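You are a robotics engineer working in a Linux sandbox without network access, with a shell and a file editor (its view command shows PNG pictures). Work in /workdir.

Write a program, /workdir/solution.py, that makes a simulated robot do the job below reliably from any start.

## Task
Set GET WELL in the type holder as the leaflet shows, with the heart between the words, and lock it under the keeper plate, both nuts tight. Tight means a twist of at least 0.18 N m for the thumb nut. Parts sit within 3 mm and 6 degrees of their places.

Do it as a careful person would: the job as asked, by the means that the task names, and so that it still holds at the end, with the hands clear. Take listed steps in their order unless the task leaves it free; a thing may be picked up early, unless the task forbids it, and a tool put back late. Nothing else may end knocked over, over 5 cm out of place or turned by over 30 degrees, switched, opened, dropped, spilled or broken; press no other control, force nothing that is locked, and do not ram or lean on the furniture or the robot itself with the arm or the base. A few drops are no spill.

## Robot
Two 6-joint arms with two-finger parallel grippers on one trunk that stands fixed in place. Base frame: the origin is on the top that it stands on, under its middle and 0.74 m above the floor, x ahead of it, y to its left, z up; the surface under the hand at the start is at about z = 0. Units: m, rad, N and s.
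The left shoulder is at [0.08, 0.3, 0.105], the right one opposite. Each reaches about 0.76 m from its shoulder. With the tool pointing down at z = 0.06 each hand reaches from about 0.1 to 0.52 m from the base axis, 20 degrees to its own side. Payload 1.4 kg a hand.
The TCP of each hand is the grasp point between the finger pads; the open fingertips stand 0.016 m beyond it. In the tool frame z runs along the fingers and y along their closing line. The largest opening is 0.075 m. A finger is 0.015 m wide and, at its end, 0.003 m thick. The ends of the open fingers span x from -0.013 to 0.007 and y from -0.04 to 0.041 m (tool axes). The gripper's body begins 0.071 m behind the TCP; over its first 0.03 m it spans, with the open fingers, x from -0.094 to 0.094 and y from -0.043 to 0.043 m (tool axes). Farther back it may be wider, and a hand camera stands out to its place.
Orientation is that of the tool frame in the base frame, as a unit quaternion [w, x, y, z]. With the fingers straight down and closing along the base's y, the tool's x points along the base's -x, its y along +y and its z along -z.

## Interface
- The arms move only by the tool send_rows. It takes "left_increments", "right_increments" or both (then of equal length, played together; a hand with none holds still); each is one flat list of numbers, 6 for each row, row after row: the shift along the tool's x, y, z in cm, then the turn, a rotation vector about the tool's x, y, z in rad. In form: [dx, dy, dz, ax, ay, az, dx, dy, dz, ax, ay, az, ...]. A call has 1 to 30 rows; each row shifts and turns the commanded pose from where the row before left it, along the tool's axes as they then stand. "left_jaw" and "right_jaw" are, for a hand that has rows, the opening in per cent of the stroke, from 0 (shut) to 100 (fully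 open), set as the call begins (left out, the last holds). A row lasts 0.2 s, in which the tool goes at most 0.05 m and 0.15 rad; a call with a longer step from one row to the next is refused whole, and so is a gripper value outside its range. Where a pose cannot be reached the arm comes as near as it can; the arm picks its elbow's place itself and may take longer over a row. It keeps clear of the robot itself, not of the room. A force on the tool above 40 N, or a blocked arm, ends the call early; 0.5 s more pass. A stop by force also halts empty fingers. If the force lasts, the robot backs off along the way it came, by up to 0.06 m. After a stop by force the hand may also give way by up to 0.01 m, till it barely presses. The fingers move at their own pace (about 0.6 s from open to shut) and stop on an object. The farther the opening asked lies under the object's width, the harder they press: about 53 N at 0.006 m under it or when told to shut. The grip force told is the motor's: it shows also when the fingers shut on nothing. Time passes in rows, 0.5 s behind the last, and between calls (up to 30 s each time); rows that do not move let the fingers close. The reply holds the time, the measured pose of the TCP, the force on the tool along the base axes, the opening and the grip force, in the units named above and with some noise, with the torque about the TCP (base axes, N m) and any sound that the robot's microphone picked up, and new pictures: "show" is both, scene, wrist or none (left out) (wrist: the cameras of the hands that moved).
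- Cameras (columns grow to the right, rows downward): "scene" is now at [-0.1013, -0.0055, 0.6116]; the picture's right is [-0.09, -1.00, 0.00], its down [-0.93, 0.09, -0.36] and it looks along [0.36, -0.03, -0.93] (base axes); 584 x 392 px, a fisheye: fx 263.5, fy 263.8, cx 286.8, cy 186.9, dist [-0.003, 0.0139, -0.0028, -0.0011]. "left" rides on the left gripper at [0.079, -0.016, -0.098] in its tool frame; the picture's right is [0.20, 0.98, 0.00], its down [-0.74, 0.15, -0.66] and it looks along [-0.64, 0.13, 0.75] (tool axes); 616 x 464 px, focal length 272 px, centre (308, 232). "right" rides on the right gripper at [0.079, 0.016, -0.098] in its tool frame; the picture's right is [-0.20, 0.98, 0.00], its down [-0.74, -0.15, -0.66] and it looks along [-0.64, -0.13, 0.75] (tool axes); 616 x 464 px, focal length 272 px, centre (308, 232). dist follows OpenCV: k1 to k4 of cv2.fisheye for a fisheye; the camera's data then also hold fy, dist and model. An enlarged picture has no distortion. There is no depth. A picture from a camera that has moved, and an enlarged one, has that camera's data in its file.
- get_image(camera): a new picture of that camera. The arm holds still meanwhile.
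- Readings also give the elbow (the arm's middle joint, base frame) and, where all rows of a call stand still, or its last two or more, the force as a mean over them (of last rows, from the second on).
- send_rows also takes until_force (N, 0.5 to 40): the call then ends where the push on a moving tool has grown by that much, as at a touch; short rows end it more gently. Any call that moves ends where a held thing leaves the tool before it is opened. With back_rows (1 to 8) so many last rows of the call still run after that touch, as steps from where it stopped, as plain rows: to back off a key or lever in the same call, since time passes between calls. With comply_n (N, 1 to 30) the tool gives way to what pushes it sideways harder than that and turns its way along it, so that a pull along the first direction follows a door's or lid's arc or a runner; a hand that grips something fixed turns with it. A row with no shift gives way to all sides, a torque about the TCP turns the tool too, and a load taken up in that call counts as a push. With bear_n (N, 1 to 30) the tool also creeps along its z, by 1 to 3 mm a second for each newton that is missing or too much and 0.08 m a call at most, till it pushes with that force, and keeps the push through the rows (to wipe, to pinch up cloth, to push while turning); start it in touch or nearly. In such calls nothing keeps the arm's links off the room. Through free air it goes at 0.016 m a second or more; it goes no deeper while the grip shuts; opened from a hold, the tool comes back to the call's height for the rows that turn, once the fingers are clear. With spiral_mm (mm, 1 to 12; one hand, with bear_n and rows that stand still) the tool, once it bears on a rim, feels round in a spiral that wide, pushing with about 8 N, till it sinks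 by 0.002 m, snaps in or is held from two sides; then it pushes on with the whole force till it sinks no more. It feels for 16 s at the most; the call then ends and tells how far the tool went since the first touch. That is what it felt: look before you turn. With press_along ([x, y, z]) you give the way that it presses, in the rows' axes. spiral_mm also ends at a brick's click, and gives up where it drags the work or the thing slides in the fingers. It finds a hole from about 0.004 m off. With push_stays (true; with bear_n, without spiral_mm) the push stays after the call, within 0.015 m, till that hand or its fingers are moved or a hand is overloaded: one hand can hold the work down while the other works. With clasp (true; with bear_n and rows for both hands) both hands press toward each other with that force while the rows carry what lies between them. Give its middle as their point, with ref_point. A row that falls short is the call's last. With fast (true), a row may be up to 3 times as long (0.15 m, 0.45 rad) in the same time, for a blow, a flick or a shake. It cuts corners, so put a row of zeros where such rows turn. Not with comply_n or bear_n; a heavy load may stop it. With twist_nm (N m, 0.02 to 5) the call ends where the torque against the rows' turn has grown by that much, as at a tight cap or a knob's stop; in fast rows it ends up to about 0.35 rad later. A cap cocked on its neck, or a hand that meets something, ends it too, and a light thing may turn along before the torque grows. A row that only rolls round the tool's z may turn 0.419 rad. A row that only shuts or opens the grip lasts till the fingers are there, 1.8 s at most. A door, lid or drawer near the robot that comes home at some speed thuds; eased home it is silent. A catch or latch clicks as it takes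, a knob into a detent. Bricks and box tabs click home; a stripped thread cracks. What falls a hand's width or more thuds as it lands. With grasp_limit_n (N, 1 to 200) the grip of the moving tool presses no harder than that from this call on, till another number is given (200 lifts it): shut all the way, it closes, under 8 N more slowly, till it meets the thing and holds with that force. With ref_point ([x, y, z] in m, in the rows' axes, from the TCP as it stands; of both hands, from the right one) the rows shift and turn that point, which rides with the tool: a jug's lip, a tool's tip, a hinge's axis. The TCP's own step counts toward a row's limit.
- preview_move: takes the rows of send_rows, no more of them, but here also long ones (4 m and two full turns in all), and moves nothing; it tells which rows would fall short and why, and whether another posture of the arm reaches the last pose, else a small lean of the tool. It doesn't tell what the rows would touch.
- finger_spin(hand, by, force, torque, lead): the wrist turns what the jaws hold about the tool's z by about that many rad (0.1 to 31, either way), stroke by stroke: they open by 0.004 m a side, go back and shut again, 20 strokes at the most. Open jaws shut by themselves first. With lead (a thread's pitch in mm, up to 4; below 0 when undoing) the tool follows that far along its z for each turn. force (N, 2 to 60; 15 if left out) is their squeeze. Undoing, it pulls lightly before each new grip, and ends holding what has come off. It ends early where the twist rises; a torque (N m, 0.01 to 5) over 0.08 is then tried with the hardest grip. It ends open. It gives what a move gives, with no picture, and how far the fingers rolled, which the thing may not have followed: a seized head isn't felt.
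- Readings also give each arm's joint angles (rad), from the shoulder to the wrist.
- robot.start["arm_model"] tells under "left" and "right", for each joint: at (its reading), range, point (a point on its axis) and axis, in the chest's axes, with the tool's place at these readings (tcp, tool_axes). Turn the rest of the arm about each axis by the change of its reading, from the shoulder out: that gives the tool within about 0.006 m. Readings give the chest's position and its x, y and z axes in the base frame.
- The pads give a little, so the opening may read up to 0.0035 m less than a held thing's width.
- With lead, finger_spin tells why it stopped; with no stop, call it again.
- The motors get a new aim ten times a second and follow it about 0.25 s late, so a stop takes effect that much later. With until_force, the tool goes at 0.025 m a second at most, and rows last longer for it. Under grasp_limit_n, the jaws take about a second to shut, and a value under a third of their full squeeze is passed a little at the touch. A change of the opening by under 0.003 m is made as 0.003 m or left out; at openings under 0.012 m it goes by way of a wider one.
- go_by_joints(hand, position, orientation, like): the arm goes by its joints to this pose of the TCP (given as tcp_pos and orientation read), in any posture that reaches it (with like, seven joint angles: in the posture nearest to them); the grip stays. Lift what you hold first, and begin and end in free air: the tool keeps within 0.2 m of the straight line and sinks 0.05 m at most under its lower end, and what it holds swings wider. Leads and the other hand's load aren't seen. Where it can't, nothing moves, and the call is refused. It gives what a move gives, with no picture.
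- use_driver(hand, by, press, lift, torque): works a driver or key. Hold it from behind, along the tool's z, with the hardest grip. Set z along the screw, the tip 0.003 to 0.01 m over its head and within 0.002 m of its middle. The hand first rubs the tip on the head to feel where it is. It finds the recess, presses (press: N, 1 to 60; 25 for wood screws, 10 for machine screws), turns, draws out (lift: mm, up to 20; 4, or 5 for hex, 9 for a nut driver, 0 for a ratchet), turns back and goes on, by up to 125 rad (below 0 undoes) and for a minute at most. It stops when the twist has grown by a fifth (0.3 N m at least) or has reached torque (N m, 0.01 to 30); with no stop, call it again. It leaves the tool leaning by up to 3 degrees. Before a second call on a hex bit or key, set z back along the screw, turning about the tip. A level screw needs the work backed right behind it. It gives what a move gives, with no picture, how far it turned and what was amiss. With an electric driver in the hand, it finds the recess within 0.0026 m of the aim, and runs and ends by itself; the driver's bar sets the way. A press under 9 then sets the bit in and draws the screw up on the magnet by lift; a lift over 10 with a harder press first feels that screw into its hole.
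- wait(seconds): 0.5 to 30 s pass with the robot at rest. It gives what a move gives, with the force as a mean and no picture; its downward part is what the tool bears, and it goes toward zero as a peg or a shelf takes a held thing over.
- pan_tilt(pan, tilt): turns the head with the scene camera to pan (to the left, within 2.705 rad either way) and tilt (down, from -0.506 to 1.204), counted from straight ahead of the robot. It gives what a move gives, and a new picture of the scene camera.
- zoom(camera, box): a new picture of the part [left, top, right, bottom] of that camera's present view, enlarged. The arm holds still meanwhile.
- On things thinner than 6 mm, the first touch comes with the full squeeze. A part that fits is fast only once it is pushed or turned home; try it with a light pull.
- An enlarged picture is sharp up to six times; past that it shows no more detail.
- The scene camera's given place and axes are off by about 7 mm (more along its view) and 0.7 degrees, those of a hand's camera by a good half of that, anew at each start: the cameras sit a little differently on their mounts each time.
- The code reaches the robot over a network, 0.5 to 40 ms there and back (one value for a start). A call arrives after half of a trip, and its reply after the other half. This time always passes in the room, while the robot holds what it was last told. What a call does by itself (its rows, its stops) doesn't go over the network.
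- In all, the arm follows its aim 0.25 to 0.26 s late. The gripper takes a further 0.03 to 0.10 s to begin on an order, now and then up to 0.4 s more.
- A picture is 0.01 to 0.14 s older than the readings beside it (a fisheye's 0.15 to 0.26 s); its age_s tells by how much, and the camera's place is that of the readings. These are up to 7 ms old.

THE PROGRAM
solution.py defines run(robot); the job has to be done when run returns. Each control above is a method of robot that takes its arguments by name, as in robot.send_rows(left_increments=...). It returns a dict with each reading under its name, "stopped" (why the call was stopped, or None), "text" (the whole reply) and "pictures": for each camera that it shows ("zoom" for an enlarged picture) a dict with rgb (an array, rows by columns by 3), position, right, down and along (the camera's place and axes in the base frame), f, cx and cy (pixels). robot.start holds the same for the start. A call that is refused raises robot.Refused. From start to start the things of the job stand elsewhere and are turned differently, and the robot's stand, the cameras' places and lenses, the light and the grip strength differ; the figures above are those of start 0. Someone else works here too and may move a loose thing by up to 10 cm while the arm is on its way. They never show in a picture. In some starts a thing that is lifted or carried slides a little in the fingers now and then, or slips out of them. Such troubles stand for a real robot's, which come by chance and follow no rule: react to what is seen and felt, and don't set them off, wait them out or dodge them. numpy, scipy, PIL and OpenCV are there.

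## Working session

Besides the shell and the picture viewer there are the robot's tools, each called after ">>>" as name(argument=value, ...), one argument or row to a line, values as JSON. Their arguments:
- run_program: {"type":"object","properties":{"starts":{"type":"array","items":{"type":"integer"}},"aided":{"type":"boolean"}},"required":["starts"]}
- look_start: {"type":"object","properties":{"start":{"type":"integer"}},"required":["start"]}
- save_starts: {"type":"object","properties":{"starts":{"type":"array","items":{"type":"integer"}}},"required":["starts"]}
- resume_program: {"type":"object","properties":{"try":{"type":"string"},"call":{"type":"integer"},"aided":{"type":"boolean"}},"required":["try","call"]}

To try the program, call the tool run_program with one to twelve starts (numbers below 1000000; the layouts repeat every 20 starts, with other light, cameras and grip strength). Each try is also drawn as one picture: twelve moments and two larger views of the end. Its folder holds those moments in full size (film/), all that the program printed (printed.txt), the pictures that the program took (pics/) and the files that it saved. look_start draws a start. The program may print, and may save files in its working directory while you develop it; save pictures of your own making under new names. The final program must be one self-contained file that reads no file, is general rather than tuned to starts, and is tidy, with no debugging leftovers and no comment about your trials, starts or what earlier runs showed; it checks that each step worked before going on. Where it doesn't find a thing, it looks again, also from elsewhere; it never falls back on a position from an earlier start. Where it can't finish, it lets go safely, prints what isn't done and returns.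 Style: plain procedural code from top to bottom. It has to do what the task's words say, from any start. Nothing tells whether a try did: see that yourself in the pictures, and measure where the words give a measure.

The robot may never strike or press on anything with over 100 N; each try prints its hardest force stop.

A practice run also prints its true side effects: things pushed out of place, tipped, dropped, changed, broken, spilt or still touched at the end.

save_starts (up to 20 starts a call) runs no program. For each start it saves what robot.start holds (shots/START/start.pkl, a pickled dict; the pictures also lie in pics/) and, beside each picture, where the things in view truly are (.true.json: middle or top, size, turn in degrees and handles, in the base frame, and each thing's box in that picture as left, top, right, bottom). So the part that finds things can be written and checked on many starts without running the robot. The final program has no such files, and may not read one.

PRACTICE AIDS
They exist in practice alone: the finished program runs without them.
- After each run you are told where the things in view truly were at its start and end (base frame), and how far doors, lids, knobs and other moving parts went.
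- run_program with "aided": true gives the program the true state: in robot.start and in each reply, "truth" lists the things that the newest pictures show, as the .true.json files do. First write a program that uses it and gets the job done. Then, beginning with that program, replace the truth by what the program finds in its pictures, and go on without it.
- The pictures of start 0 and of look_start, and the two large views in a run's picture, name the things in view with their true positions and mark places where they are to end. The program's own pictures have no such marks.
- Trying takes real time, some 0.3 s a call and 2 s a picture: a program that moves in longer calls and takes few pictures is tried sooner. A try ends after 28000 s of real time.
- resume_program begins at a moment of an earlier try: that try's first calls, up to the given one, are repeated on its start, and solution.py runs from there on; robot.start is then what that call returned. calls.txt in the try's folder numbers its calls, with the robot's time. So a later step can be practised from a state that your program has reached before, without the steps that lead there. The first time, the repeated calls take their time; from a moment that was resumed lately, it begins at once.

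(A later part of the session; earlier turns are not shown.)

```bash
cd /workdir && cat src/c_vision* src/d_find*
```

```text
# ---------------------------------------------------------------- pictures

def camera_pose(picture):
    left, _, right = np.linalg.svd(np.c_[picture["right"], picture["down"], picture["along"]])
    pose = shift(1000 * np.array(picture["position"]))
    pose[:3, :3] = left @ right
    return pose


def make_view(picture):
    """A pinhole picture with its camera's pose, a smoothed copy for edges and its level of grain."""
    rgb = np.ascontiguousarray(picture["rgb"][..., :3], np.uint8)
    soft = cv2.GaussianBlur(np.sqrt(rgb.astype(np.float32) + 4), (0, 0), 0.7)
    grain = float(np.median(length(soft[::3, 1::2][:, :200] - soft[::3, ::2][:, :200])))
    return {"rgb": rgb, "soft": soft, "grain": max(0.06, grain), "maps": {}, "f": float(picture["f"]),
            "centre": np.array([picture["cx"], picture["cy"]]) - 0.5, "pose": camera_pose(picture)}


def project(view, points):
    seen = apply(inverse(view["pose"]), points)
    return seen[..., :2] / np.maximum(seen[..., 2:], 1.0) * view["f"] + view["centre"]


def camera_rays(view, pixels):
    flat = (np.asarray(pixels, float) - view["centre"]) / view["f"]
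    return np.concatenate([flat, np.ones_like(flat[..., :1])], -1)


def on_level(view, pixels, height):
    """Where the rays through the pixels meet a level plane."""
    rays = camera_rays(view, pixels) @ view["pose"][:3, :3].T
    eye = view["pose"][:3, 3]
    return eye + rays * (height - eye[2]) / np.minimum(rays[..., 2:], -1e-3)


def in_picture(view, pixels, margin=4):
    rows, columns = view["rgb"].shape[:2]
    return ((pixels > margin) & (pixels < np.array([columns, rows]) - 1 - margin)).all(-1)


def sample(image, pixels):
    pixels = np.asarray(pixels, np.float32)
    return cv2.remap(image, pixels[..., 0], pixels[..., 1], cv2.INTER_LINEAR, borderMode=cv2.BORDER_REPLICATE)


def flat_picture(view, image, pose, half_x, half_y, step):
    """The image as it lies on the x-y plane of a pose, with x to the right and y upward."""
    x, y = np.meshgrid(np.arange(step / 2 - half_x, half_x, step), np.arange(half_y - step / 2, -half_y, -step))
    return sample(image, project(view, apply(pose, np.stack([x, y, 0 * x], -1))))


def outline_mask(view, solids):
    mask = np.zeros(view["rgb"].shape[:2], np.uint8)
    for corners in solids:
        hull = cv2.convexHull(np.round(8 * np.clip(project(view, corners), -4000, 4000)).astype(np.int32))
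        cv2.fillConvexPoly(mask, hull, 1, shift=3)
    return mask > 0


def colours(view, blur=1.0):
    """Red, green and blue, smoothed and kept above zero."""
    return np.moveaxis(cv2.GaussianBlur(view["rgb"].astype(np.float32), (0, 0), blur) + 3, -1, 0)


def hues(view, blur=1.5):
    """How green and how warm each pixel is, whatever its brightness."""
    red, green, blue = np.log(colours(view, blur))
    return green - (red + blue) / 2, red - blue


def mat_mask(view):
    greenness, warmth = hues(view)
    return (greenness > 0.1) & (warmth > -0.55) & (warmth < 0.33)


def plate_mask(view):
    red, green, blue = colours(view, 0.5)
    return (blue > 1.5 * red) & (blue > 1.25 * green)


def square(size):
    return np.ones((max(2, round(size)),) * 2, np.uint8)


def pieces(mask, least):
    """The pixels of each connected piece of a mask that has at least so many."""
    count, labels, stats, _ = cv2.connectedComponentsWithStats(mask.astype(np.uint8))
    return [np.argwhere(labels == k)[:, ::-1].astype(float) for k in range(1, count) if stats[k, 4] >= least]


# ---------------------------------------------------------------- the camera's pose from the mat's grid

def grid_lines(view):
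    """Points on the mat's thin bright lines, and the lines' directions there."""
    scale = float(np.clip(0.6 + view["f"] / 600, 1.0, 2.6))
    on_mat = cv2.erode(mat_mask(view).astype(np.uint8), square(2 * round(2 * scale) + 1), borderValue=0) > 0
    if on_mat.sum() < 2000:
        return np.zeros((0, 2)), np.zeros((0, 2))
    grey = cv2.GaussianBlur(np.log(view["rgb"].astype(np.float32).sum(2) + 20), (0, 0), scale)
    slope_y, slope_x = np.gradient(grey)
    xx, yy = (cv2.Sobel(grey, cv2.CV_32F, dx, dy, ksize=1) for dx, dy in ((2, 0), (0, 2)))
    xy = np.gradient(slope_x, axis=0)
    even, odd = (cv2.GaussianBlur(part, (0, 0), 1.5 * scale) for part in (xx - yy, 2 * xy))
    angle, strength = 0.5 * np.arctan2(-odd, -even), np.hypot(even, odd)
    nx, ny = np.cos(angle), np.sin(angle)
    bend = xx * nx * nx + 2 * xy * nx * ny + yy * ny * ny
    offset = -(slope_x * nx + slope_y * ny) / np.minimum(bend, -1e-9)
    crest = on_mat & (np.abs(offset * nx) <= 0.5) & (np.abs(offset * ny) <= 0.5) & (-bend > 0.6 * strength)
    crest &= strength > 2 * np.percentile(strength[on_mat], 40)
    y, x = np.nonzero(crest)
    keep = slice(None, None, len(x) // 4000 + 1)
    return np.c_[x + (offset * nx)[crest], y + (offset * ny)[crest]][keep], np.c_[-ny[crest], nx[crest]][keep]


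def grid_pose(view, guess):
    """The camera's pose in the grid's frame, true in x and y up to whole squares; None if the grid is unclear."""
    pixels, directions = grid_lines(view)
    if len(pixels) < 300:
        return None
    rays, axes = camera_rays(view, pixels), guess[:3, :3]
    planes = unit(np.cross(rays, np.c_[directions, np.zeros(len(rays))]))
    for width in (0.15, 0.1, 0.06, 0.04, 0.03, 0.03):
        normals = planes @ axes.T
        along = (np.abs(normals[:, 1]) < np.abs(normals[:, 0])).astype(int)
        miss, slopes = normals[np.arange(len(along)), along], np.cross(normals, np.eye(3)[along])
        weighted = slopes.T / (1 + (miss / width) ** 2) ** 2
        axes = turn(np.linalg.solve(weighted @ slopes + np.eye(3), -weighted @ miss))[:3, :3] @ axes
    keep = (np.abs(miss) < 0.12) & (unit(rays @ axes.T)[:, 2] < -0.35)
    rays, across = rays[keep], 1 - along[keep]
    if np.bincount(across, minlength=2).min() < 80:
        return None
    each, ways = np.arange(len(rays)), rays @ axes.T
    spans = -ways[each, across] / ways[:, 2]
    heights = guess[2, 3] - MAT_TOP + np.arange(-20, 20, 0.5)
    waves = np.exp(2j * np.pi * np.outer(heights, spans) / GRID) * unit(ways)[:, 2] ** 2
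    sums = np.array([waves[:, across == axis].sum(1) for axis in (0, 1)])
    best = np.abs(sums).sum(0).argmax()
    eye = np.r_[-np.angle(sums[:, best]) * GRID / (2 * np.pi), heights[best]]
    for width in (3, 2, 1, 0.7, 0.5, 0.3, 0.3, 0.3):
        ways = rays @ axes.T
        spans = -ways[each, across] / ways[:, 2]
        slopes = np.c_[np.eye(2)[across], spans] * (-eye[2] / ways[:, 2:])
        blur = length((slopes @ axes)[:, :2]) / 120
        miss = wrap(eye[across] + eye[2] * spans, GRID) / blur
        slopes = np.c_[np.eye(2)[across], spans, np.cross(ways, slopes)] / blur[:, None]
        weighted = slopes.T / (1 + (miss / width) ** 2) ** 2
        step = np.linalg.solve(weighted @ slopes + 1e-6 * np.eye(6), -weighted @ miss)
        eye, axes = eye + step[:3], turn(step[3:])[:3, :3] @ axes
    spread = np.sqrt(np.diag(np.linalg.inv(weighted @ slopes + 1e-6 * np.eye(6))))
    pose = shift(eye + Z * MAT_TOP)
    pose[:3, :3] = axes
    clear = (np.abs(miss) < 0.4).mean() > 0.66 and spread[3:].max() < 0.01
    return pose if clear and length(difference(pose, guess)[3:]) < 15 * DEGREE else None


# ---------------------------------------------------------------- fitting a thing's edges to a picture

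def placed(pose, edges):
    result = (edges.reshape(-1, 4, 3) @ pose[:3, :3].T).reshape(-1, 12)
    result[:, :3] += pose[:3, 3]
    return result


def hidden(view, points, solids):
    """Which points lie behind any of the convex solids."""
    result = np.zeros(len(points), bool)
    ways = unit(view["pose"][:3, 3] - points)
    for corners in solids:
        faces = ConvexHull(corners).equations
        rates = ways @ faces[:, :3].T
        meets = -(points @ faces[:, :3].T + faces[:, 3]) / np.where(np.abs(rates) < 1e-9, 1e-9, rates)
        enter, leave = np.where(rates < 0, meets, -1e9).max(1), np.where(rates >= 0, meets, 1e9).min(1)
        result |= (enter < leave) & (leave > 0.3)
    return result


def visible_edges(view, shape, pose, others=()):
    edges = placed(pose, shape["edges"])
    ways = unit(view["pose"][:3, 3] - edges[:, :3])
    keep = np.maximum((ways * edges[:, 6:9]).sum(1), (ways * edges[:, 9:]).sum(1)) > 0.1
    keep &= in_picture(view, project(view, edges[:, :3]))
    keep[keep] = ~hidden(view, edges[keep, :3], [apply(pose, core) for core in shape["cores"]] + list(others))
    return shape["edges"][keep]


def nearest_edges(view, edges, width):
    """For each point of placed edges: the normal in the picture, the way to an edge there and that edge's weight."""
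    pixels = project(view, edges[:, :3])
    along = unit(project(view, edges[:, :3] + 0.1 * edges[:, 3:6]) - pixels)
    normals = np.c_[-along[:, 1], along[:, 0]]
    offsets = np.arange(-int(3 * width) - 2.5, int(3 * width) + 2.6, 0.5)
    lines = pixels[:, None] + offsets[:, None] * normals[:, None]
    profiles = sum(sample(view["soft"], lines + k * along[:, None]) for k in range(-2, 3)) / 5
    steps = length(profiles[:, 2:] - profiles[:, :-2])
    before, peak, after = steps[:, :-2], steps[:, 1:-1], steps[:, 2:]
    places = offsets[2:-2] + 0.25 * np.clip((before - after) / np.minimum(before - 2 * peak + after, -1e-6), -2, 2)
    strength = np.clip(np.where((peak > before) & (peak >= after), peak, 0) / view["grain"] - 1.1, 0, 4)
    best = (np.arange(len(edges)), (strength ** 0.7 * np.exp(-0.5 * (places / width) ** 2)).argmax(1))
    return normals, places[best], np.minimum(strength[best] / 2.5, 1)


def fit_edges(view, shape, pose, spread, reach=1.0, others=(), about=None):
    """Moves a shape from pose onto the edges within reach in the picture; gives its pose and how well it matches.

    spread tells how far the shape may lie from the pose `about` along and about each base axis.
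    """
    about = pose if about is None else about
    firmness = np.diag(1 / np.square(spread, dtype=float))
    eye, axes = view["pose"][:3, 3], view["pose"][:3, :3]
    first = max(1.0, reach * view["f"] / length(pose[:3, 3] - eye))
    for count, width in enumerate(np.geomspace(first, 0.8, 8)):
        if count % 3 == 0:
            shown = visible_edges(view, shape, pose, others)
        if len(shown) < 12:
            return pose, 0.0
        edges = placed(pose, shown)
        normals, miss, weights = nearest_edges(view, edges, width)
        seen = (edges[:, :3] - eye) @ axes
        slopes = np.c_[normals, -(normals * seen[:, :2]).sum(1) / seen[:, 2]] * view["f"] / seen[:, 2:] @ axes.T
        slopes = np.c_[slopes, np.cross(edges[:, :3] - pose[:3, 3], slopes)]
        weighted = slopes.T * weights / (1 + (miss / width) ** 2) ** 2 * min(1, 200 / len(miss)) / width ** 2
        pull = weighted @ miss + firmness @ difference(about, pose)
        pose = nudged(pose, np.linalg.solve(weighted @ slopes + firmness, pull))
    _, miss, weights = nearest_edges(view, placed(pose, shown), 1.0)
    return pose, float(np.mean(weights * np.exp(-0.5 * miss ** 2)))


def edge_maps(view, size):
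    """For eight directions, how strong an edge lies within so many pixels of each pixel."""
    if size not in view["maps"]:
        down, across = np.gradient(cv2.GaussianBlur(view["soft"], (0, 0), 1.0), axis=(0, 1))
        maps = []
        for angle in np.arange(8) * np.pi / 8:
            ahead = length(across * np.cos(angle) + down * np.sin(angle))
            aside = length(down * np.cos(angle) - across * np.sin(angle))
            strength = np.tanh(np.maximum(ahead - 1.5 * aside, 0) / (2 * view["grain"])).astype(np.float32)
            maps.append(cv2.blur(cv2.dilate(strength, np.ones((size, size), np.uint8)), (size, size)))
        view["maps"][size] = np.pad(maps, ((0, 0), (1, 1), (1, 1)), constant_values=0.25)
    return view["maps"][size]


def best_fit(fits):
    return max(fits, key=lambda fit: fit[1])


def search_edges(view, shape, pose, spread, shifts, angles=(0,), others=(), tries=5):
    """Tries a shape at all the shifts and turns about z, fits the likeliest places and gives the best fit."""
    shown = visible_edges(view, shape, pose, others)
    if len(shown) < 12:
        return pose, 0.0
    shown = shown[::len(shown) // 300 + 1]
    gap = np.sort(length(shifts - shifts[0]))[1]
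    maps = edge_maps(view, int(0.5 * gap * view["f"] / length(pose[:3, 3] - view["pose"][:3, 3]) + 0.5) * 2 + 1)
    scores = []
    for angle in angles:
        edges = placed(nudged(pose, np.r_[0, 0, 0, Z * angle]), shown)
        along = project(view, edges[:, :3] + 0.1 * edges[:, 3:6]) - project(view, edges[:, :3])
        kinds = np.round(np.arctan2(along[:, 0], -along[:, 1]) * 8 / np.pi).astype(int) % 8
        pixels = np.clip(project(view, edges[:, :3] + shifts[:, None]) + 1.5, 0, np.array(maps.shape[:0:-1]) - 1)
        scores.append(maps[kinds, pixels[..., 1].astype(int), pixels[..., 0].astype(int)].mean(1))
    scores, fits = np.array(scores), []
    for _ in range(tries):
        angle, place = np.unravel_index(scores.argmax(), scores.shape)
        start = nudged(pose, np.r_[shifts[place], Z * angles[angle]])
        fits.append(fit_edges(view, shape, start, spread, 0.7 * gap, others, pose))
        scores[:, length(shifts - shifts[place]) < 1.6 * gap] = 0
    return best_fit(fits)


def lattice(gap, *reaches):
    """Shifts a gap apart, within a reach along each of x, y and z."""
    return np.array(list(itertools.product(*[np.arange(-(r // gap), r // gap + 1) * gap for r in reaches])), float)


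# ---------------------------------------------------------------- finding the things in a picture

def tilted(angles, axes=1, spin=4):
    """Turns that tilt a thing by the angles (in degrees) about so many of its level axes, at every heading."""
    ways = [np.array([np.sin(a), np.cos(a), 0]) for a in np.arange(axes) * np.pi / axes]
    tilts = np.array([turn(way * angle * DEGREE) for angle in angles for way in ways])
    return (np.array([turn(Z * a) for a in np.arange(0, 360, spin) * DEGREE])[:, None] @ tilts).reshape(-1, 4, 4)


# How a thing may rest, the commonest way first: the turns, how many to try, how far the tilt may differ, and a bonus.
RESTING = {
    "block": [(tilted([0]), 2, 0.015, 0.06), (tilted([14, 28], 6), 5, 0.15, 0), (tilted([90]), 2, 0.04, 0.03),
              (tilted([90, 107]) @ turn(Z * np.pi / 2), 2, 0.08, 0.02), (tilted([180]), 2, 0.03, 0.03),
              (tilted(range(42, 170, 14), 12, 8), 8, 0.2, 0)],
    "nut": [(tilted([0], spin=360), 1, 0.02, 0.06), (tilted([180], spin=360), 1, 0.02, 0.03),
            (tilted([56, 90]), 3, 0.05, 0.02), (tilted(range(15, 170, 15), spin=10), 5, 0.2, 0)]}
CLEAR_MERITS = {"block": 2.05, "nut": 1.75}
SIGN_STEP, MAP_STEP = 0.4, 2.0
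SIGNS = sign_masks(SIGN_STEP)


def colour_masks(view, kind):
    """Masks of what may be a block's brass, without and with its glints, or a nut's dark grey at several limits of brightness."""
    scale = view["f"] / view["pose"][2, 3]
    red, green, blue = colours(view, 1.0 if kind == "block" else 1.5)
    if kind == "block":
        yellow = np.log(np.maximum(green, 0.75 * red) / blue)
        brass = (yellow > np.clip(np.median(yellow), 0, 0.3) + 0.33) & (red > 0.6 * green)
        masks = [cv2.morphologyEx(mask.astype(np.uint8), cv2.MORPH_OPEN, square(0.6 * scale))
                 for mask in (brass, brass | ((green > 215) & (yellow > 0.1)))]
        return [cv2.morphologyEx(mask, cv2.MORPH_CLOSE, square(1.5 * scale)) > 0 for mask in masks]
    greenness, warmth = hues(view)
    grey = (greenness < 0.12) & (np.abs(warmth) < 0.45)
    masks = [green < np.where(grey, limit, share * limit) for share in (0, 0.3) for limit in (110, 80, 58, 42)]
    return [cv2.morphologyEx(mask.astype(np.uint8), cv2.MORPH_OPEN, square(3 * scale + 1)) > 0 for mask in masks]


def widths_of(view, pixels):
    """The least and the greatest width of a patch, if it lies just above the table."""
    middle = pixels.mean(0)
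    distance = length(on_level(view, middle, 17) - view["pose"][:3, 3]) * unit(camera_rays(view, middle))[2] ** 1.5
    return np.sort(cv2.minAreaRect(pixels.astype(np.float32))[1]) * distance / view["f"]


def patches(view, kind, covering):
    """The pixels of each patch that is coloured and sized like things of a kind, leaving out what the solids cover."""
    covered = cv2.dilate(outline_mask(view, covering).astype(np.uint8), square(2.5 * view["f"] / view["pose"][2, 3])) > 0
    narrowest, shortest, longest = {"block": (10, 16, 85), "nut": (14, 22, 48)}[kind]
    found = []
    for mask in colour_masks(view, kind):
        for pixels in pieces(mask & ~covered, 40):
            width, size = widths_of(view, pixels)
            compact = len(pixels) > 0.2 * cv2.contourArea(cv2.convexHull(pixels.astype(np.int32)))
            again = any(length(pixels.mean(0) - other.mean(0)) < 0.2 * len(other) ** 0.5 and len(pixels) > 0.85 * len(other)
                        for other in found)
            if width > narrowest and shortest < size < longest and compact and not again and in_picture(view, pixels, 0).all():
                found.append(pixels)
    return found


def outline_guesses(view, kind, pixels, turns, count, highest):
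    """The poses, out of the given turns and up to a height above the table, whose outlines are most like a patch."""
    ways = np.c_[np.cos(np.arange(24) * np.pi / 12), np.sin(np.arange(24) * np.pi / 12)]
    corners = (CORNERS[kind] - MIDDLES[kind]) @ turns[:, :3, :3].transpose(0, 2, 1)
    heights, middle = MAT_TOP / 2 + 1 - corners[..., 2].min(1, keepdims=True), pixels.mean(0, keepdims=True)
    outlines = ((project(view, corners + on_level(view, middle, heights)[:, None]) - middle) @ ways.T).max(1)
    outline, drops = ((pixels - middle) @ ways.T).max(0), view["pose"][2, 3] - heights
    scales = np.clip(outline.mean() / outlines.mean(1, keepdims=True), 1, drops / (drops - highest))
    miss = outline - scales * outlines
    offsets = miss @ ways / 12
    errors = (miss - offsets @ ways.T).std(1)
    poses = turns.copy()
    poses[:, :3, 3] = on_level(view, middle + offsets, view["pose"][2, 3] - drops / scales) - turns[:, :3, :3] @ MIDDLES[kind]
    guesses = []
    for _ in range(count):
        guesses.append(poses[errors.argmin()])
        alike = (np.abs(poses[:, :3, 0] @ guesses[-1][:3, 0]) > 0.97) & (poses[:, :3, 2] @ guesses[-1][:3, 2] > 0.97)
        errors[alike] = np.inf
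    return guesses


def facing(view, pose):
    """How squarely a block's face is turned to the camera, from -1 to 1."""
    return unit(view["pose"][:3, 3] - apply(pose, Z * BLOCK_TOP)) @ pose[:3, 2]


def read_sign(view, pose):
    """The sign on a block's face, how well it matches, and the block's pose turned to the sign's top."""
    if facing(view, pose) < 0.3:
        return None, 0.0, pose
    face = pose @ shift(Z * (BLOCK_TOP + 0.5))
    _, green, blue = (np.log(flat_picture(view, colour, face, 8, 9, SIGN_STEP) + 2) for colour in colours(view, 0.6))
    eye = apply(inverse(face), view["pose"][:3, 3])
    relief, blur = eye[:2] / eye[2] * [1, -1] / SIGN_STEP, max(1.0, 0.9 * length(eye) / view["f"] / SIGN_STEP)
    matches = []
    for (name, mask), half_turns in itertools.product(SIGNS.items(), (0, 1)):
        mask = np.rot90(mask, 2 * half_turns).astype(np.float32)
        mask = np.max([cv2.warpAffine(mask, np.c_[np.eye(2), share * relief], mask.shape[::-1]) for share in (-0.5, 0, 0.5)], 0)
        pattern = cv2.GaussianBlur(mask, (0, 0), blur)[3:-3, 2:-2].copy()
        match = max(cv2.matchTemplate(ink, pattern, cv2.TM_CCOEFF_NORMED).max() for ink in (-green, 0.7 * blue - green))
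        matches.append((float(match), name, half_turns))
    match, name, half_turns = max(matches)
    return (name, match, pose @ turn(Z * np.pi * half_turns)) if match > 0.72 else (None, 0.0, pose)


def fit_thing(view, kind, pose, spread, reach, others):
    """A sighting of a thing near a pose: its pose, its sign, and a merit for how well the picture bears them out."""
    if reach > 3:
        pose, score = search_edges(view, SHAPES[kind], pose, spread, lattice(2, reach, reach, 0), others=others, tries=2)
    else:
        pose, score = fit_edges(view, SHAPES[kind], pose, spread, reach, others)
    sign, match, pose = read_sign(view, pose) if kind == "block" and score > 0.3 else (None, 0.0, pose)
    blank = kind == "block" and sign is None and facing(view, pose) > 0.5
    return {"kind": kind, "pose": pose, "sign": sign, "match": match, "score": score,
            "merit": score + 0.4 * match - 0.15 * blank + 0.9}


def overlap(view, pixels, corners):
    """How much of a patch and of the outline of some corners is common to both."""
    patch, outline = np.zeros(view["rgb"].shape[:2], np.uint8), outline_mask(view, [corners])
    cv2.fillConvexPoly(patch, cv2.convexHull(pixels.astype(np.int32)), 1)
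    return (outline & (patch > 0)).sum() / (outline | (patch > 0)).sum()


def best_of(fits):
    return max(fits, key=lambda fit: fit["merit"])


def fit_patch(view, kind, pixels, others):
    """The block or nut that a patch shows, in whatever way it rests; from near, also on top of other things."""
    def rated(guess, spread, bonus):
        fit = fit_thing(view, kind, guess, spread, 1.3 if kind == "block" else 8, others)
        return {**fit, "merit": fit["merit"] + overlap(view, pixels, apply(fit["pose"], CORNERS[kind])) - 0.9 + bonus}

    fits, near = [], view["pose"][2, 3] < 400
    for highest, (turns, count, sway, bonus) in itertools.product((0, 40) if near else (0,), RESTING[kind][:6 if near else -1]):
        fits += [rated(guess, [4, 4, 3 + highest / 20, sway, sway, 0.15], bonus - highest / 1000)
                 for guess in outline_guesses(view, kind, pixels, turns, count, highest)]
        if best_of(fits)["merit"] > CLEAR_MERITS[kind]:
            break
    for count in (5, 2) if near and kind == "block" else ():
        if best_of(fits)["merit"] > 1.68:
            break
        for fit, way in itertools.product(sorted(fits, key=lambda fit: -fit["merit"])[:count], (X, Y, Z, -X, -Y, -Z)):
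            guess = fit["pose"] @ shift(MIDDLES[kind]) @ turn(0.17 * way) @ shift(-MIDDLES[kind])
            fits.append(rated(guess, [4, 4, 6, 0.15, 0.15, 0.15], -0.03))
    return best_of(fits)


def fit_touching(view, kind, pixels, covering, others):
    """The things that a patch shows: one, or several blocks that touch, which are peeled off one by one."""
    size = widths_of(view, pixels)[1]
    whole = [fit_patch(view, kind, pixels, others)] if size < 50 else []
    if kind == "nut" or size < 30 or (whole and whole[0]["merit"] > 1.55):
        return whole
    along = pixels @ np.linalg.eigh(np.cov(pixels.T))[1][:, 1]
    along = (along - along.min()) / np.ptp(along) * size
    first = best_of([fit_patch(view, kind, end, others) for depth in (18, 25) for end in (pixels[along < depth], pixels[along > size - depth])])
    if first["merit"] < max([1.3] + [fit["merit"] for fit in whole]):
        return whole
    hull, covering = cv2.convexHull(pixels.astype(np.float32)), covering + solids_of([first])
    rests = [rest for rest in patches(view, kind, covering) if cv2.pointPolygonTest(hull, rest.mean(0), False) > 0]
    return [first] + [fit for rest in rests if len(rest) < 0.85 * len(pixels)
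                      for fit in fit_touching(view, kind, rest, covering, others + solids_of([first]))]


def one_each(fits):
    """The sightings that are worth noting, only the best where several show the same thing."""
    fits = sorted((fit for fit in fits if fit["merit"] > 1.3 and -8 < middle_of(fit)[2] < 70), key=lambda fit: -fit["merit"])
    return [fit for k, fit in enumerate(fits) if all(length(middle_of(fit) - middle_of(other)) > 14 for other in fits[:k])]


def things_in(view, hand=(), known=(), near=None):
    """The blocks and nuts that a picture shows besides the hand and the known things; all, or those about a point."""
    fits = []
    for kind in ("block", "nut"):
        covering = [*hand, *solids_of([thing for thing in known if thing["kind"] == kind])]
        for pixels in patches(view, kind, covering):
            if near is None or length(on_level(view, pixels, near[2]) - near).min() < 28:
                fits += fit_touching(view, kind, pixels, covering, [*hand, *solids_of(known)])
    return one_each(fits)


def fit_plate(view, about, others):
    """The keeper plate near a pose: on its rest, on the mat, or lying across or against other things."""
    spread, fits = [20, 20, 8, 0.15, 0.15, 0.05], []
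    lying = [standing(*about[:2, 3], floor, heading(about)) @ on_floor("plate", turn(Y * slope) @ turn(X * roll * DEGREE))
             for slope in (0, 0.08, -0.08, 0.16, -0.16) for roll in (0, 14, -14, 28, -28, 45, -45)
             for floor in (REST_TOP, MAT_TOP, HOLDER_TOP, 38)]
    for pose in [about] + lying:
        fits.append(search_edges(view, PLATE, pose, spread, lattice(2.5, 25, 25, 0), np.arange(-3, 4) * DEGREE, others, 3))
        if fits[-1][1] > 0.88:
            break
    for _ in range(3):
        fits.append(search_edges(view, PLATE, best_fit(fits)[0], spread, lattice(2, 12, 12, 10), others=others))
    pose, score = best_fit(fits)
    return {"kind": "plate", "pose": pose, "sign": None, "match": 0.0, "score": score, "merit": score + 0.8}


def top_view(views, level):
    """The pictures joined into one of a level plane, as a camera would see it from far above."""
    top = {"f": 1e5 / MAP_STEP, "centre": np.array([279.5, 159.5]),
           "pose": standing(280, -140, 1e5 + level, np.pi / 2) @ DOWNWARD, "rgb": np.zeros((320, 560, 3), np.uint8)}
    points = on_level(top, np.dstack(np.meshgrid(np.arange(560), np.arange(320))), level)
    best = np.ones(points.shape[:2])
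    for view in views:
        pixels = project(view, points)
        off_centre = np.abs(2 * pixels / view["rgb"].shape[1::-1] - 1).max(-1)
        top["rgb"][off_centre < best] = sample(view["rgb"], pixels)[off_centre < best]
        best = np.minimum(best, off_centre)
    return top


def find_bar(top, mask, level, size, widest):
    """The pose of the long piece of a mask that is nearest to a size, or None."""
    bars = []
    for pixels in pieces(cv2.morphologyEx(mask.astype(np.uint8), cv2.MORPH_CLOSE, square(3)), 60):
        middle, sides, angle = cv2.minAreaRect(on_level(top, pixels, level)[:, :2].astype(np.float32))
        angle = angle * DEGREE + (np.pi / 2 if sides[1] > sides[0] else 0)
        if abs(max(sides) - size) < 0.25 * size and min(sides) < widest:
            bars.append((abs(max(sides) - size), standing(*middle, level, angle)))
    return min(bars, key=lambda bar: bar[0])[1] if bars else None


def find_holder_and_plate(views):
    """Where the scene's pictures show the holder, by its red stripe, and the blue plate, as far as they show them."""
    top = top_view(views, HOLDER_TOP)
    red, green, blue = colours(top, 0.5)
    stripe = find_bar(top, (red > 1.45 * green) & (red > 1.35 * blue), HOLDER_TOP, 180, 14)
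    plate = find_bar(top, plate_mask(top), REST_TOP + PLATE_THICKNESS, 236, 65)
    found = {} if plate is None else {"plate": plate @ shift(-Z * PLATE_THICKNESS)}
    if stripe is not None:
        mat, sides = mat_mask(top).astype(np.float32), [stripe @ turn(Z * angle) @ shift(Y * 32.5) for angle in (0, np.pi)]
        found["holder"] = min(sides, key=lambda side: flat_picture(top, mat, side, 110, 14, MAP_STEP).mean())
    return found
```

```bash
cd /workdir && cat src/e_arm* src/f_survey*
```

```text
# ---------------------------------------------------------------- the arms

ARM_BASES = {"right": np.array([60.0, -300, 0]), "left": np.array([60.0, 300, 0])}
SHOULDER_AT, UPPER_ARM, FOREARM, WRIST = np.array([20.0, 0, 105]), 264.0, np.array([245.0, 0, 60]), 74.0
TOOL_OFFSET = np.array([44.0, 0, 166.2])
JOINT_LOW, JOINT_HIGH = np.array([[-2.4, -1.4, 0.52, -1.47, -1.45, -1.98], [2.4, 1.9, 2.95, 1.47, 1.45, 1.98]])
JOINT_FRICTION = np.array([6, 15, 14, 10, 10, 11]) * 1e-3
STROKE, TRAVEL_HEIGHT, LOAD_HEIGHT = 75.0, 95.0, 58.0
HAND_BODY = box(42, 60, -130, -66) - X * 28
HAND_POINTS = box(25, 20, 0, 0)[::2] + Z * FINGERTIP


def tool_at(arm, joints):
    """The tool's pose for swing, shoulder, elbow, wrist pitch, wrist side and roll."""
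    swing, shoulder, elbow, pitch, side, roll = joints
    return (shift(arm["base"]) @ turn(Z * swing) @ shift(SHOULDER_AT) @ turn(Y * shoulder) @ shift(Z * UPPER_ARM)
            @ turn(Y * (elbow - np.pi / 2)) @ shift(FOREARM) @ turn(Y * (pitch - np.pi / 2)) @ shift(-Z * WRIST)
            @ turn(X * side) @ turn(Z * roll) @ DOWNWARD @ shift(TOOL_OFFSET))


def polar(arm, pose):
    """A tool pose as swing, the wrist's distance from the arm's base, the tool's height, lean, side lean and roll."""
    wrist = apply(pose, -TOOL_OFFSET) - arm["base"]
    swing = np.arctan2(wrist[1], wrist[0])
    axes = turn(-Z * swing) @ pose @ DOWNWARD
    return np.array([swing, length(wrist[:2]), pose[2, 3], np.arctan2(axes[0, 2], axes[2, 2]),
                     -np.arcsin(np.clip(axes[1, 2], -1, 1)), np.arctan2(axes[1, 0], axes[1, 1])])


def from_polar(arm, place):
    swing, distance, height, lean, side, roll = place
    pose = (shift(arm["base"]) @ turn(Z * swing) @ shift(X * distance) @ turn(Y * lean) @ turn(X * side)
            @ turn(Z * roll) @ DOWNWARD @ shift(TOOL_OFFSET))
    pose[2, 3] = height
    return pose


def joints_for(arm, pose):
    """The joint angles for a tool pose; beyond its reach the arm comes out stretched."""
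    swing, distance, _, lean, side, roll = polar(arm, pose)
    ahead = distance - SHOULDER_AT[0] + WRIST * np.sin(lean)
    up = apply(pose, -TOOL_OFFSET)[2] - SHOULDER_AT[2] + WRIST * np.cos(lean)
    span, forearm = np.hypot(ahead, up), length(FOREARM)
    at_shoulder = np.arccos(np.clip((UPPER_ARM ** 2 + span ** 2 - forearm ** 2) / (2 * UPPER_ARM * span), -1, 1))
    at_elbow = np.arccos(np.clip((UPPER_ARM ** 2 + forearm ** 2 - span ** 2) / (2 * UPPER_ARM * forearm), -1, 1))
    shoulder, elbow = np.arctan2(ahead, up) - at_shoulder, np.pi - at_elbow + np.arctan2(FOREARM[2], FOREARM[0])
    return np.array([swing, shoulder, elbow, lean + np.pi - shoulder - elbow, side, roll])


def joint_room(arm, pose):
    """How far the tightest joint is from its limit at a pose."""
    joints = joints_for(arm, pose) - arm["offsets"]
    return min((joints - JOINT_LOW).min(), (JOINT_HIGH - joints).min())


def read_pose(reading, name):
    w, x, y, z = reading[name + "_orientation"]
    pose = shift(1000 * np.array(reading[name + "_tcp_pos"]))
    pose[:3, :3] = Rotation.from_quat([x, y, z, w]).as_matrix()
    return pose


def make_arm(robot, name):
    """An arm's state. Its joints truly stand at their readings plus errors, and trail their aims by lag."""
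    tool, view = read_pose(robot.start, name), make_view(robot.start["pictures"][name])
    lens = {"f": view["f"], "centre": view["centre"], "size": np.array(view["rgb"].shape[1::-1])}
    return {"robot": robot, "name": name, "base": ARM_BASES[name], "reading": robot.start, "command": tool,
            "mount": inverse(tool) @ view["pose"], "lens": lens, "grid": None,
            "offsets": np.zeros(6), "errors": np.zeros(6), "lag": np.array([-JOINT_FRICTION, JOINT_FRICTION]),
            "in_step": False, "parked": False, "load": None, "failed": []}


def joints_now(arm):
    return joints_for(arm, read_pose(arm["reading"], arm["name"]))


def tool_now(arm):
    return tool_at(arm, joints_now(arm) + arm["errors"])


def gap_now(arm):
    return 1000 * arm["reading"][arm["name"] + "_finger_gap"]


def rows_through(start, poses, longest=45.0, widest=0.14):
    """The rows that lead the commanded pose from start through the poses."""
    rows = []
    for pose in poses:
        step = difference(pose, start)
        count = int(max(length(step[:3]) / longest, length(step[3:]) / widest)) + 1
        for _ in range(count):
            rows.append(np.r_[step[:3] @ start[:3, :3] / 10, step[3:] @ start[:3, :3]] / count)
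            start = nudged(start, step / count)
    return np.array(rows).reshape(-1, 6)


def send(arm, aims, rest=2, gap=None, **options):
    """Runs the arm through joint aims and lets it rest for some rows; raises if it does not get through."""
    name, poses = arm["name"], [tool_at(arm, aim) for aim in aims]
    rows = np.vstack([rows_through(arm["command"], poses), np.zeros((rest, 6))])
    if gap is not None:
        options[name + "_jaw"] = float(np.clip(100 * gap / STROKE, 0, 100))
    arm["parked"] = False
    for part in np.array_split(rows, (len(rows) + 29) // 30):
        arm["reading"] = arm["robot"].send_rows(**{name + "_increments": part.ravel().tolist()}, **options)
        trouble = arm["reading"]["stopped"] or ("out of reach" if "out of reach" in arm["reading"]["text"] else None)
        if trouble:
            arm["command"], arm["in_step"] = read_pose(arm["reading"], name), False
            raise RuntimeError(f"the {name} arm stopped: {trouble}")
    arm["command"] = poses[-1] if poses else arm["command"]


def get_in_step(arm):
    """Makes the commanded pose known again, by a move that sets it outright. Needs free air."""
    name, reading = arm["name"], arm["reading"]
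    arm["command"] = read_pose(reading, name)
    arm["reading"] = arm["robot"].go_by_joints(hand=name, position=reading[name + "_tcp_pos"],
                                               orientation=reading[name + "_orientation"],
                                               like=reading[name + "_joint angles"])
    arm["in_step"] = True


def follow(arm, poses, share=1.0, learn=True, **options):
    """Moves the tool through the poses, aiming each joint ahead by as much as its friction holds it back."""
    before, aim = joints_now(arm), joints_for(arm, arm["command"])
    middle, half = arm["lag"].mean(0), (arm["lag"][1] - arm["lag"][0]) / 2
    aims, reached, ways = [], before, np.zeros(6)
    for pose in poses:
        goal = joints_for(arm, pose) - arm["errors"]
        moving = np.abs(goal - reached) > 0.001
        ways = np.where(moving, np.sign(goal - reached), ways)
        aim, reached = np.where(moving, goal + middle + share * half * ways, aim), np.where(moving, goal, reached)
        aims.append(aim)
    send(arm, aims, **options)
    if learn:
        after = joints_now(arm)
        for side, way in enumerate((-1, 1)):
            stuck = way * (after - before) < 0.0015
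            known = (ways == way) & (~stuck | (way * (aim - after - arm["lag"][side]) > 0))
            arm["lag"][side] += known * np.where(stuck, 1.0, 0.6) * (aim - after - arm["lag"][side])
        width = np.clip(arm["lag"][1] - arm["lag"][0], 0.8 * JOINT_FRICTION, 3.5 * JOINT_FRICTION)
        arm["lag"] = np.clip(arm["lag"].mean(0), -0.04, 0.04) + np.outer([-0.5, 0.5], width)


def line(start, end, step=15.0):
    way = difference(end, start)
    count = int(max(length(way[:3]) / step, length(way[3:]) / 0.08)) + 1
    return [nudged(start, way * k / count) for k in range(1, count + 1)]


def farthest(pose, other, points):
    """The most that any of the points differs between two poses."""
    return length(apply(pose, points) - apply(other, points)).max()


def least_correction(arm, target, points):
    """The tool's pose after the smallest turn of the joints that brings its points about to their target."""
    joints = joints_now(arm) + arm["errors"]
    here = apply(tool_at(arm, joints), points).ravel()
    slopes = np.array([apply(tool_at(arm, joints + step), points).ravel() - here for step in 1e-4 * np.eye(6)]) / 1e-4
    damping = len(points) * np.diag([25.0, 25, 25, 12, 12, 4]) ** 2
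    return tool_at(arm, joints + np.linalg.solve(slopes @ slopes.T + damping, slopes @ (apply(target, points).ravel() - here)))


def move_to(arm, target, within=1.0, points=HAND_POINTS, **options):
    """Moves the tool straight through free air, and corrects it till the points of the tool are within bounds."""
    follow(arm, line(tool_now(arm), target), 0.8, **options)
    for count in range(4):
        if farthest(tool_now(arm), target, points) < within:
            break
        if count and farthest(tool_now(arm), target, points) > 8:
            raise RuntimeError(f"something is in the way of the {arm['name']} hand")
        follow(arm, [least_correction(arm, target, points)])


def press_to(arm, target):
    """Moves the tool slowly toward a pose that it may not reach for what it meets."""
    follow(arm, line(tool_now(arm), target, 2.5), 0.8, learn=False)


def come_down(arm, target, height):
    """Lowers the tool onto a pose from a height above it.

    Each joint arrives from the same side every time, so that its play and friction repeat themselves.
    """
    above, here = shift(Z * height) @ target, tool_now(arm)
    lifted, top = shift(Z * max(above[2, 3] - here[2, 3], 0)) @ here, joints_for(arm, above)
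    aside = tool_at(arm, top + np.where(joints_for(arm, target) < top - 0.0005, 0.008, -0.008))
    follow(arm, 2 * [lifted] + line(lifted, aside) + 2 * [aside] + 3 * [above] + line(above, target, 2.5), learn=False)


def route(arm, start, end):
    """Tool poses from start to end, with the hand and its load clear above the things and well away from the arm's own base."""
    first, last, load = polar(arm, start), polar(arm, end), arm["load"]
    height = max(first[2], last[2], TRAVEL_HEIGHT)
    corners = [first, np.r_[first[:2], height, first[3:]], np.r_[first[0], max(first[1], 230), height, first[3:]],
               np.r_[last[0], max(last[1], 230), height, last[3:]], np.r_[last[:2], height, last[3:]], last]
    poses = []
    for here, there in zip(corners, corners[1:]):
        way = np.abs(there - here)
        spin = abs((there - here)[[0, 5]].sum()) + way[3] + way[4]
        for share in np.linspace(0, 1, int(np.ceil(max((450 * way[0] + way[1] + way[2]) / 35, spin / 0.11))) + 1)[1:]:
            place = here + share * (there - here)
            leaning = (from_polar(arm, place - lean * np.eye(6)[3]) for lean in np.arange(0, place[3] - there[3] + 0.6, 0.03))
            pose = next((pose for pose in leaning if joint_room(arm, pose) >= 0), from_polar(arm, place))
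            if load is not None and way[2] == 0:
                pose[2, 3] += max(LOAD_HEIGHT - apply(pose @ load["held"], CORNERS[load["kind"]])[:, 2].min(), 0)
            poses.append(pose)
    return poses + [end]


def clear_of_itself(arm, targets, margin=10):
    """Asks the robot whether the arm can travel to a pose and on through further ones, with a margin toward its own base."""
    way, inward = route(arm, tool_now(arm), targets[0]), shift(margin * unit((arm["base"] - targets[-1][:3, 3]) * [1, 1, 0]))
    poses = way[::-len(way) // 20][::-1] + [inward @ target for target in targets] + targets[-1:]
    aims = [tool_at(arm, joints_for(arm, pose) - arm["errors"]) for pose in poses]
    rows = rows_through(arm["command"], aims, np.inf, np.inf)
    reply = arm["robot"].preview_move(**{arm["name"] + "_increments": rows.ravel().tolist()})
    return "fall short" not in reply["text"]


def travel(arm, target, **options):
    arm["errors"] = arm["offsets"]
    follow(arm, route(arm, tool_now(arm), target), 0.8, **options)


def park(arm):
    """Swings the arm aside, away from the other one."""
    travel(arm, from_polar(arm, [1.2 * np.sign(arm["base"][1]), 240, 150, -0.1, 0, 0]))
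    arm["parked"] = True


def set_gap(arm, gap, **options):
    send(arm, [], rest=4, gap=gap, **options)
    return gap_now(arm)


# ---------------------------------------------------------------- the hand cameras

def look(arm):
    """A picture from the hand's camera. Where the mat's grid shows, it corrects the arm's errors at this place."""
    reply = arm["robot"].get_image(camera=arm["name"])
    view = make_view(reply["pictures"][arm["name"]])
    view["pose"] = tool_now(arm) @ arm["mount"]
    guess = inverse(arm["grid"]) @ view["pose"]
    seen = grid_pose(view, guess)
    if seen is not None:
        seen[:2, 3] = guess[:2, 3] + wrap(seen[:2, 3] - guess[:2, 3], GRID)
        if length(difference(seen, guess) / [9, 9, 7, 0.05, 0.05, 0.05]) < 1:
            view["pose"] = arm["grid"] @ seen
            arm["errors"] = joints_for(arm, view["pose"] @ inverse(arm["mount"])) - joints_now(arm)
    return view


def look_closely(arm, point, half_width):
    """An enlarged picture from the hand's camera that takes in so much to either side of a point."""
    whole, size = {**arm["lens"], "pose": tool_now(arm) @ arm["mount"]}, arm["lens"]["size"]
    half = size / 2 * np.clip(2 * half_width * whole["f"] / length(point - whole["pose"][:3, 3]) / size[1], 0.17, 1)
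    middle = np.clip(project(whole, point), half, size - half)
    reply = arm["robot"].zoom(camera=arm["name"], box=np.round(np.r_[middle - half, middle + half]).astype(int).tolist())
    view = make_view(reply["pictures"]["zoom"])
    view["pose"] = whole["pose"]
    return view


def hand_solids(arm):
    return [apply(tool_now(arm), corners) for corners in finger_shape(gap_now(arm))["solids"] + [HAND_BODY]]


def find_fingers(arm):
    """Corrects the camera's place on the hand by where it sees the open fingers; says whether it saw them."""
    view = {**look_closely(arm, apply(tool_now(arm), Z * 2), 42), "pose": arm["mount"]}
    spread = [6, 6, 6, 0.002, 0.002, 0.002]
    pose, score = search_edges(view, finger_shape(gap_now(arm)), np.eye(4), spread, lattice(1.5, 12, 12, 12), tries=12)
    if score > 0.6:
        arm["mount"] = inverse(pose) @ arm["mount"]
    return score > 0.6


def fit_arm(arm, sightings):
    """Finds the joints' offsets, the camera's turn on its mount and the grid's place from sightings of the grid."""
    def unpack(values):
        return np.r_[0, values[:5]], turn(values[5:8]) @ arm["mount"], standing(*values[8:10], 0, values[10])

    def gaps(values):
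        offsets, mount, grid = unpack(values)
        return np.array([difference(inverse(grid) @ tool_at(arm, joints + offsets) @ mount, seen)
                         for joints, seen in sightings])

    def misfit(values, sideways):
        found = gaps(values)
        found[:, :2] = sideways * wrap(found[:, :2], GRID)
        doubts = [0.015, 0.015, 0.025, 0.03, 0.035, 0.006, 0.006, 0.006]
        return np.r_[(found / [1.3, 1.3, 1, 0.006, 0.006, 0.006]).ravel(), values[:8] / doubts]

    def solve(values, sideways):
        return least_squares(misfit, values, args=(sideways,), loss="soft_l1", x_scale="jac", max_nfev=12)

    level, fits = solve(np.zeros(11), 0).x, []
    for roll in np.arange(-0.09, 0.1, 0.03):
        values = level + roll * np.isin(np.arange(11), (4, 10))
        values[8:10] += np.angle(np.exp(2j * np.pi * gaps(values)[:, :2] / GRID).sum(0)) * GRID / (2 * np.pi)
        fits.append(solve(values, 1))
    arm["offsets"], arm["mount"], arm["grid"] = unpack(min(fits, key=lambda fit: fit.cost).x)
    arm["errors"] = arm["offsets"]


def calibrate(arm):
    """Learns how far the arm and its camera truly are from their readings, by looking at the mat from several poses."""
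    inward = -np.sign(arm["base"][1])
    places = [(0.3, 330, 115, 0, 0, 0.3), (0.5, 400, 110, -0.3, 0, -0.9), (0.85, 390, 110, -0.1, 0, 0),
              (0.9, 290, 115, 0, 0.25, 0.7), (0.6, 330, 110, 0, 0, 1.5), (0.35, 240, 130, -0.1, -0.2, 0.8),
              (0.75, 240, 110, 0, 0, -0.3), (0.7, 350, 150, -0.3, 0, 0.6), (1.0, 350, 105, 0, 0, -0.8),
              (0.15, 300, 120, 0, 0, 1.0)]
    sightings, fingers = [], False
    for place in places:
        travel(arm, from_polar(arm, np.array(place) * [inward, 1, 1, 1, inward, inward]), gap=STROKE)
        fingers = fingers or find_fingers(arm)
        view = make_view(arm["robot"].get_image(camera=arm["name"])["pictures"][arm["name"]])
        seen = grid_pose(view, tool_now(arm) @ arm["mount"])
        sightings += [] if seen is None else [(joints_now(arm), seen)]
        if fingers and len(sightings) >= 7:
            break
    if not fingers or len(sightings) < 4:
        raise RuntimeError(f"the {arm['name']} camera does not show its fingers and the mat's grid")
    fit_arm(arm, sightings)


# ---------------------------------------------------------------- keeping track of the things
#
# A thing has a kind, a pose and perhaps a sign. "seat" is its pose in the holder once it has been set there,
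# "seen_by" the arm whose camera last saw it from near, and "taken" marks one that a hand has already held.

BEHIND_ARM = [(160, -420, 20), (200, -300, 20), (150, -170, 20)]
OVER_TABLE = [(250, -550, 20), (370, -400, 20), (380, -150, 20), (190, 0, 20), (380, 100, 20), (200, 200, 20), (260, 400, 20)]


def make_thing(kind, pose):
    return {"kind": kind, "pose": pose, "sign": None, "match": 0.0, "merit": 0.0,
            "seat": None, "seen_by": None, "taken": False, "looks": 0, "rounds": 0}


def loose(world, kind):
    return [thing for thing in world["things"] if thing["kind"] == kind and thing["seat"] is None]


def seated(world):
    return [thing for thing in world["things"] if thing["seat"] is not None]


def besides(things, thing):
    return [other for other in things if other is not thing]


def forget(world, thing):
    world["things"] = besides(world["things"], thing)


def landmarks(world, but=None):
    """The things that hide others and are no loose blocks or nuts."""
    return besides([thing for thing in world["things"] if thing["seat"] is not None or thing["kind"] in ("holder", "plate")], but)


def holder_solids(world, but=None):
    """The holder's body and all that sits in it."""
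    return solids_of([world["holder"]])[:1] + solids_of(besides(seated(world), but))


def move_holder(world, pose):
    """Notes the holder's pose, and that of all that sits in it."""
    world["holder"]["pose"] = pose
    for thing in seated(world):
        thing["pose"] = pose @ thing["seat"]


def is_on_holder(world, thing):
    return (np.abs(apply(inverse(world["holder"]["pose"]), middle_of(thing))[:2]) < [128, 40]).all()


def is_clear(sighting):
    return sighting["score"] > 0.55 and sighting["merit"] > 1.5


def note(world, sighting, arm=None):
    """Notes a sighting of a block or a nut, from afar or by an arm from near; it renews what is known of the same thing."""
    kind, middle, seen_by = sighting["kind"], middle_of(sighting), arm["name"] if arm and is_clear(sighting) else None
    unsure = sighting["merit"] < 1.6 and not seen_by and (arm is None or kind == "nut")
    if middle[0] > 590 or (unsure and is_on_holder(world, sighting)):
        return
    for thing in sorted(world["things"], key=lambda thing: length(middle_of(thing) - middle)):
        distinct = thing["seat"] is not None or (seen_by and thing["seen_by"] == seen_by) or thing["sign"] != sighting["sign"]
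        if thing["kind"] == kind and length(middle_of(thing) - middle) < (14 if distinct else 24):
            if thing["seat"] is None and (seen_by or (not thing["seen_by"] and sighting["merit"] > thing["merit"])):
                thing.update(sighting, seen_by=seen_by)
            return
    world["things"].append({**make_thing(kind, sighting["pose"]), **sighting, "seen_by": seen_by})


def make_way(world, arm=None):
    """Parks every arm but the one that is to work."""
    for other in world["arms"].values():
        if other is not arm and not other["parked"]:
            park(other)


def nearest_arm(world, point):
    return min(world["arms"].values(), key=lambda arm: length(point - arm["base"]) + 150 * (arm["name"] == "left"))


def lookouts(world, arm, point):
    """Takes the hand to where its camera looks steeply down on a point, from one side after the other."""
    swing = np.arctan2(*(point - arm["base"])[1::-1])
    make_way(world, arm)
    for roll in (0, 1.5, -1.5):
        axes = [turn(Z * swing) @ turn(Y * lean) @ turn(Z * roll) @ DOWNWARD for lean in sorted(np.arange(-7, 7) / 10, key=abs)]
        tools = [shift(point) @ way @ shift(-Z * distance) for distance in (105, 75) for way in axes]
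        tools = [tool for tool in tools if joint_room(arm, tool) > 0.05 and polar(arm, tool)[1] > 140]
        tool = next((tool for tool in tools if clear_of_itself(arm, [tool])), None)
        if tool is not None:
            travel(arm, tool, gap=STROKE)
            yield look(arm)


def filled_holder(world, view):
    """The shape of the holder with the blocks and the plate that sit in it, as a camera sees them past one another."""
    parts, back = [world["holder"]] + seated(world), inverse(world["holder"]["pose"])
    return make_shape([placed(back @ part["pose"], visible_edges(view, SHAPES[part["kind"]], part["pose"], solids_of(besides(parts, part))))
                       for part in parts if part["kind"] != "nut"])


def fit_holder(world, arm, view, reach):
    """Finds the holder in a picture, most likely within a reach of where it was; says whether it is there."""
    holder, shape = world["holder"], filled_holder(world, view)
    others = hand_solids(arm) + solids_of([thing for thing in world["things"] if thing["taken"] and thing["seat"] is None])
    spread, reach = [3, 3, 1, 0.005, 0.005, 0.02], reach if holder["seen_by"] == arm["name"] else 40
    (pose, score), rival = fit_edges(view, shape, holder["pose"], spread, min(reach, 2.5), others), 0
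    if reach > 5 or score < 0.65:
        reach = max(4 * reach, 5) if reach < 5 else reach
        angles = np.arange(-5, 6) if reach > 20 else np.arange(-2, 3)
        found = search_edges(view, shape, holder["pose"], [20, 20, 1.5, 0.006, 0.006, 0.05],
                             lattice(min(reach / 5, 2.5), reach, reach, 0), angles * DEGREE, others, 6)
        pose, score = found if found[1] > score else (pose, score)
        pockets_off = [pose @ shift(X * count * POCKET_PITCH) for count in (-2, -1, 1, 2)]
        rival = max(fit_edges(view, shape, other, spread, 1.5, others)[1] for other in pockets_off)
    seen = score > max(0.5, rival - 0.05)
    if seen:
        holder["seen_by"] = arm["name"]
        move_holder(world, pose)
    return seen


def find_holder(world):
    """Finds the holder exactly, from where a hand camera sees the whole of it."""
    middle = middle_of(world["holder"])
    arm = nearest_arm(world, middle)
    make_way(world, arm)
    swing = np.arctan2(*(middle - arm["base"])[1::-1])
    travel(arm, from_polar(arm, [swing, min(length(middle - arm["base"]) + 55, 380), 150, -0.15, 0, -swing]))
    views = itertools.chain([look(arm)], lookouts(world, arm, middle))
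    if not any(fit_holder(world, arm, view, 30) for view in views):
        raise RuntimeError("the type holder is not where the scene camera shows it")


def scene_views(world):
    """Enlarged pictures from the scene camera that together take in the whole table."""
    make_way(world)
    whole = world["robot"].pan_tilt(pan=0.0, tilt=1.1)["pictures"]["scene"]
    views = []
    for x, y in itertools.product((110, 390), (-560, -330, -100, 110, 300)):
        ray = apply(inverse(camera_pose(whole)), [x, y, 10])
        pixel = np.array([whole["cx"], whole["cy"]]) + whole["f"] * np.arctan2(length(ray[:2]), ray[2]) * unit(ray[:2])
        reply = world["robot"].zoom(camera="scene", box=np.round(np.r_[pixel - 56, pixel + 56]).astype(int).tolist())
        views.append(make_view(reply["pictures"]["zoom"]))
    return views


def survey(world):
    """Notes all that the scene camera shows, and the free spots of the mat. The holder tells how far that camera is off."""
    views, holder = scene_views(world), world["holder"]
    shown = find_holder_and_plate(views)
    if not holder["seen_by"]:
        if "holder" not in shown:
            raise RuntimeError("the type holder is not to be seen")
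        move_holder(world, shown["holder"])
        find_holder(world)
        world["scene_shift"] = shift((holder["pose"] - shown["holder"])[:3, 3] * [1, 1, 0])
    if "plate" in shown and not any(thing["kind"] == "plate" for thing in world["things"]):
        world["things"].append(make_thing("plate", world["scene_shift"] @ shown["plate"]))
    views = [{**view, "pose": world["scene_shift"] @ view["pose"]} for view in views]
    for view in views:
        for sighting in things_in(view, known=seated(world)):
            note(world, sighting)
    top = top_view(views, MAT_TOP)
    room = cv2.distanceTransform(np.pad(mat_mask(top), 1).astype(np.uint8), cv2.DIST_L2, 5)[1:-1, 1:-1] * MAP_STEP
    world["spots"] = list(on_level(top, np.argwhere(room[::8, ::8] > 42)[:, ::-1] * 8.0, MAT_TOP))


def glance_at_holder(world, arm, view):
    """Renews the holder's pose from a picture, if that shows it from near."""
    middle = middle_of(world["holder"])
    if in_picture(view, project(view, middle)) and length(middle - view["pose"][:3, 3]) < 280:
        fit_holder(world, arm, view, 3)


def look_about(world, arm, view, point=None, reach=np.inf):
    """Looks closely at the patches in the hand camera's view that it hasn't yet accounted for: at all, or those about a point."""
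    hand, eye, spots = hand_solids(arm), view["pose"][:3, 3], []
    glance_at_holder(world, arm, view)
    for kind in ("block", "nut"):
        known = [thing for thing in world["things"] if thing["seat"] is not None or thing["seen_by"] == arm["name"]]
        covering = solids_of([thing for thing in known if thing["kind"] in (kind, "block")])
        for pixels in patches(view, kind, hand + covering):
            spot = on_level(view, pixels.mean(0), 17)
            new = all(length(spot - other) > 15 for other in spots)
            if new and length(spot - eye) < 380 and (point is None or length(spot - point) < reach):
                spots.append(spot)
                for sighting in things_in(look_closely(arm, spot, 45), hand, landmarks(world), spot):
                    note(world, sighting, arm)


def look_round(world, point, sides):
    """Looks about a point with a hand camera, from so many sides."""
    arm = nearest_arm(world, point)
    for view in itertools.islice(lookouts(world, arm, point), sides):
        look_about(world, arm, view)
```

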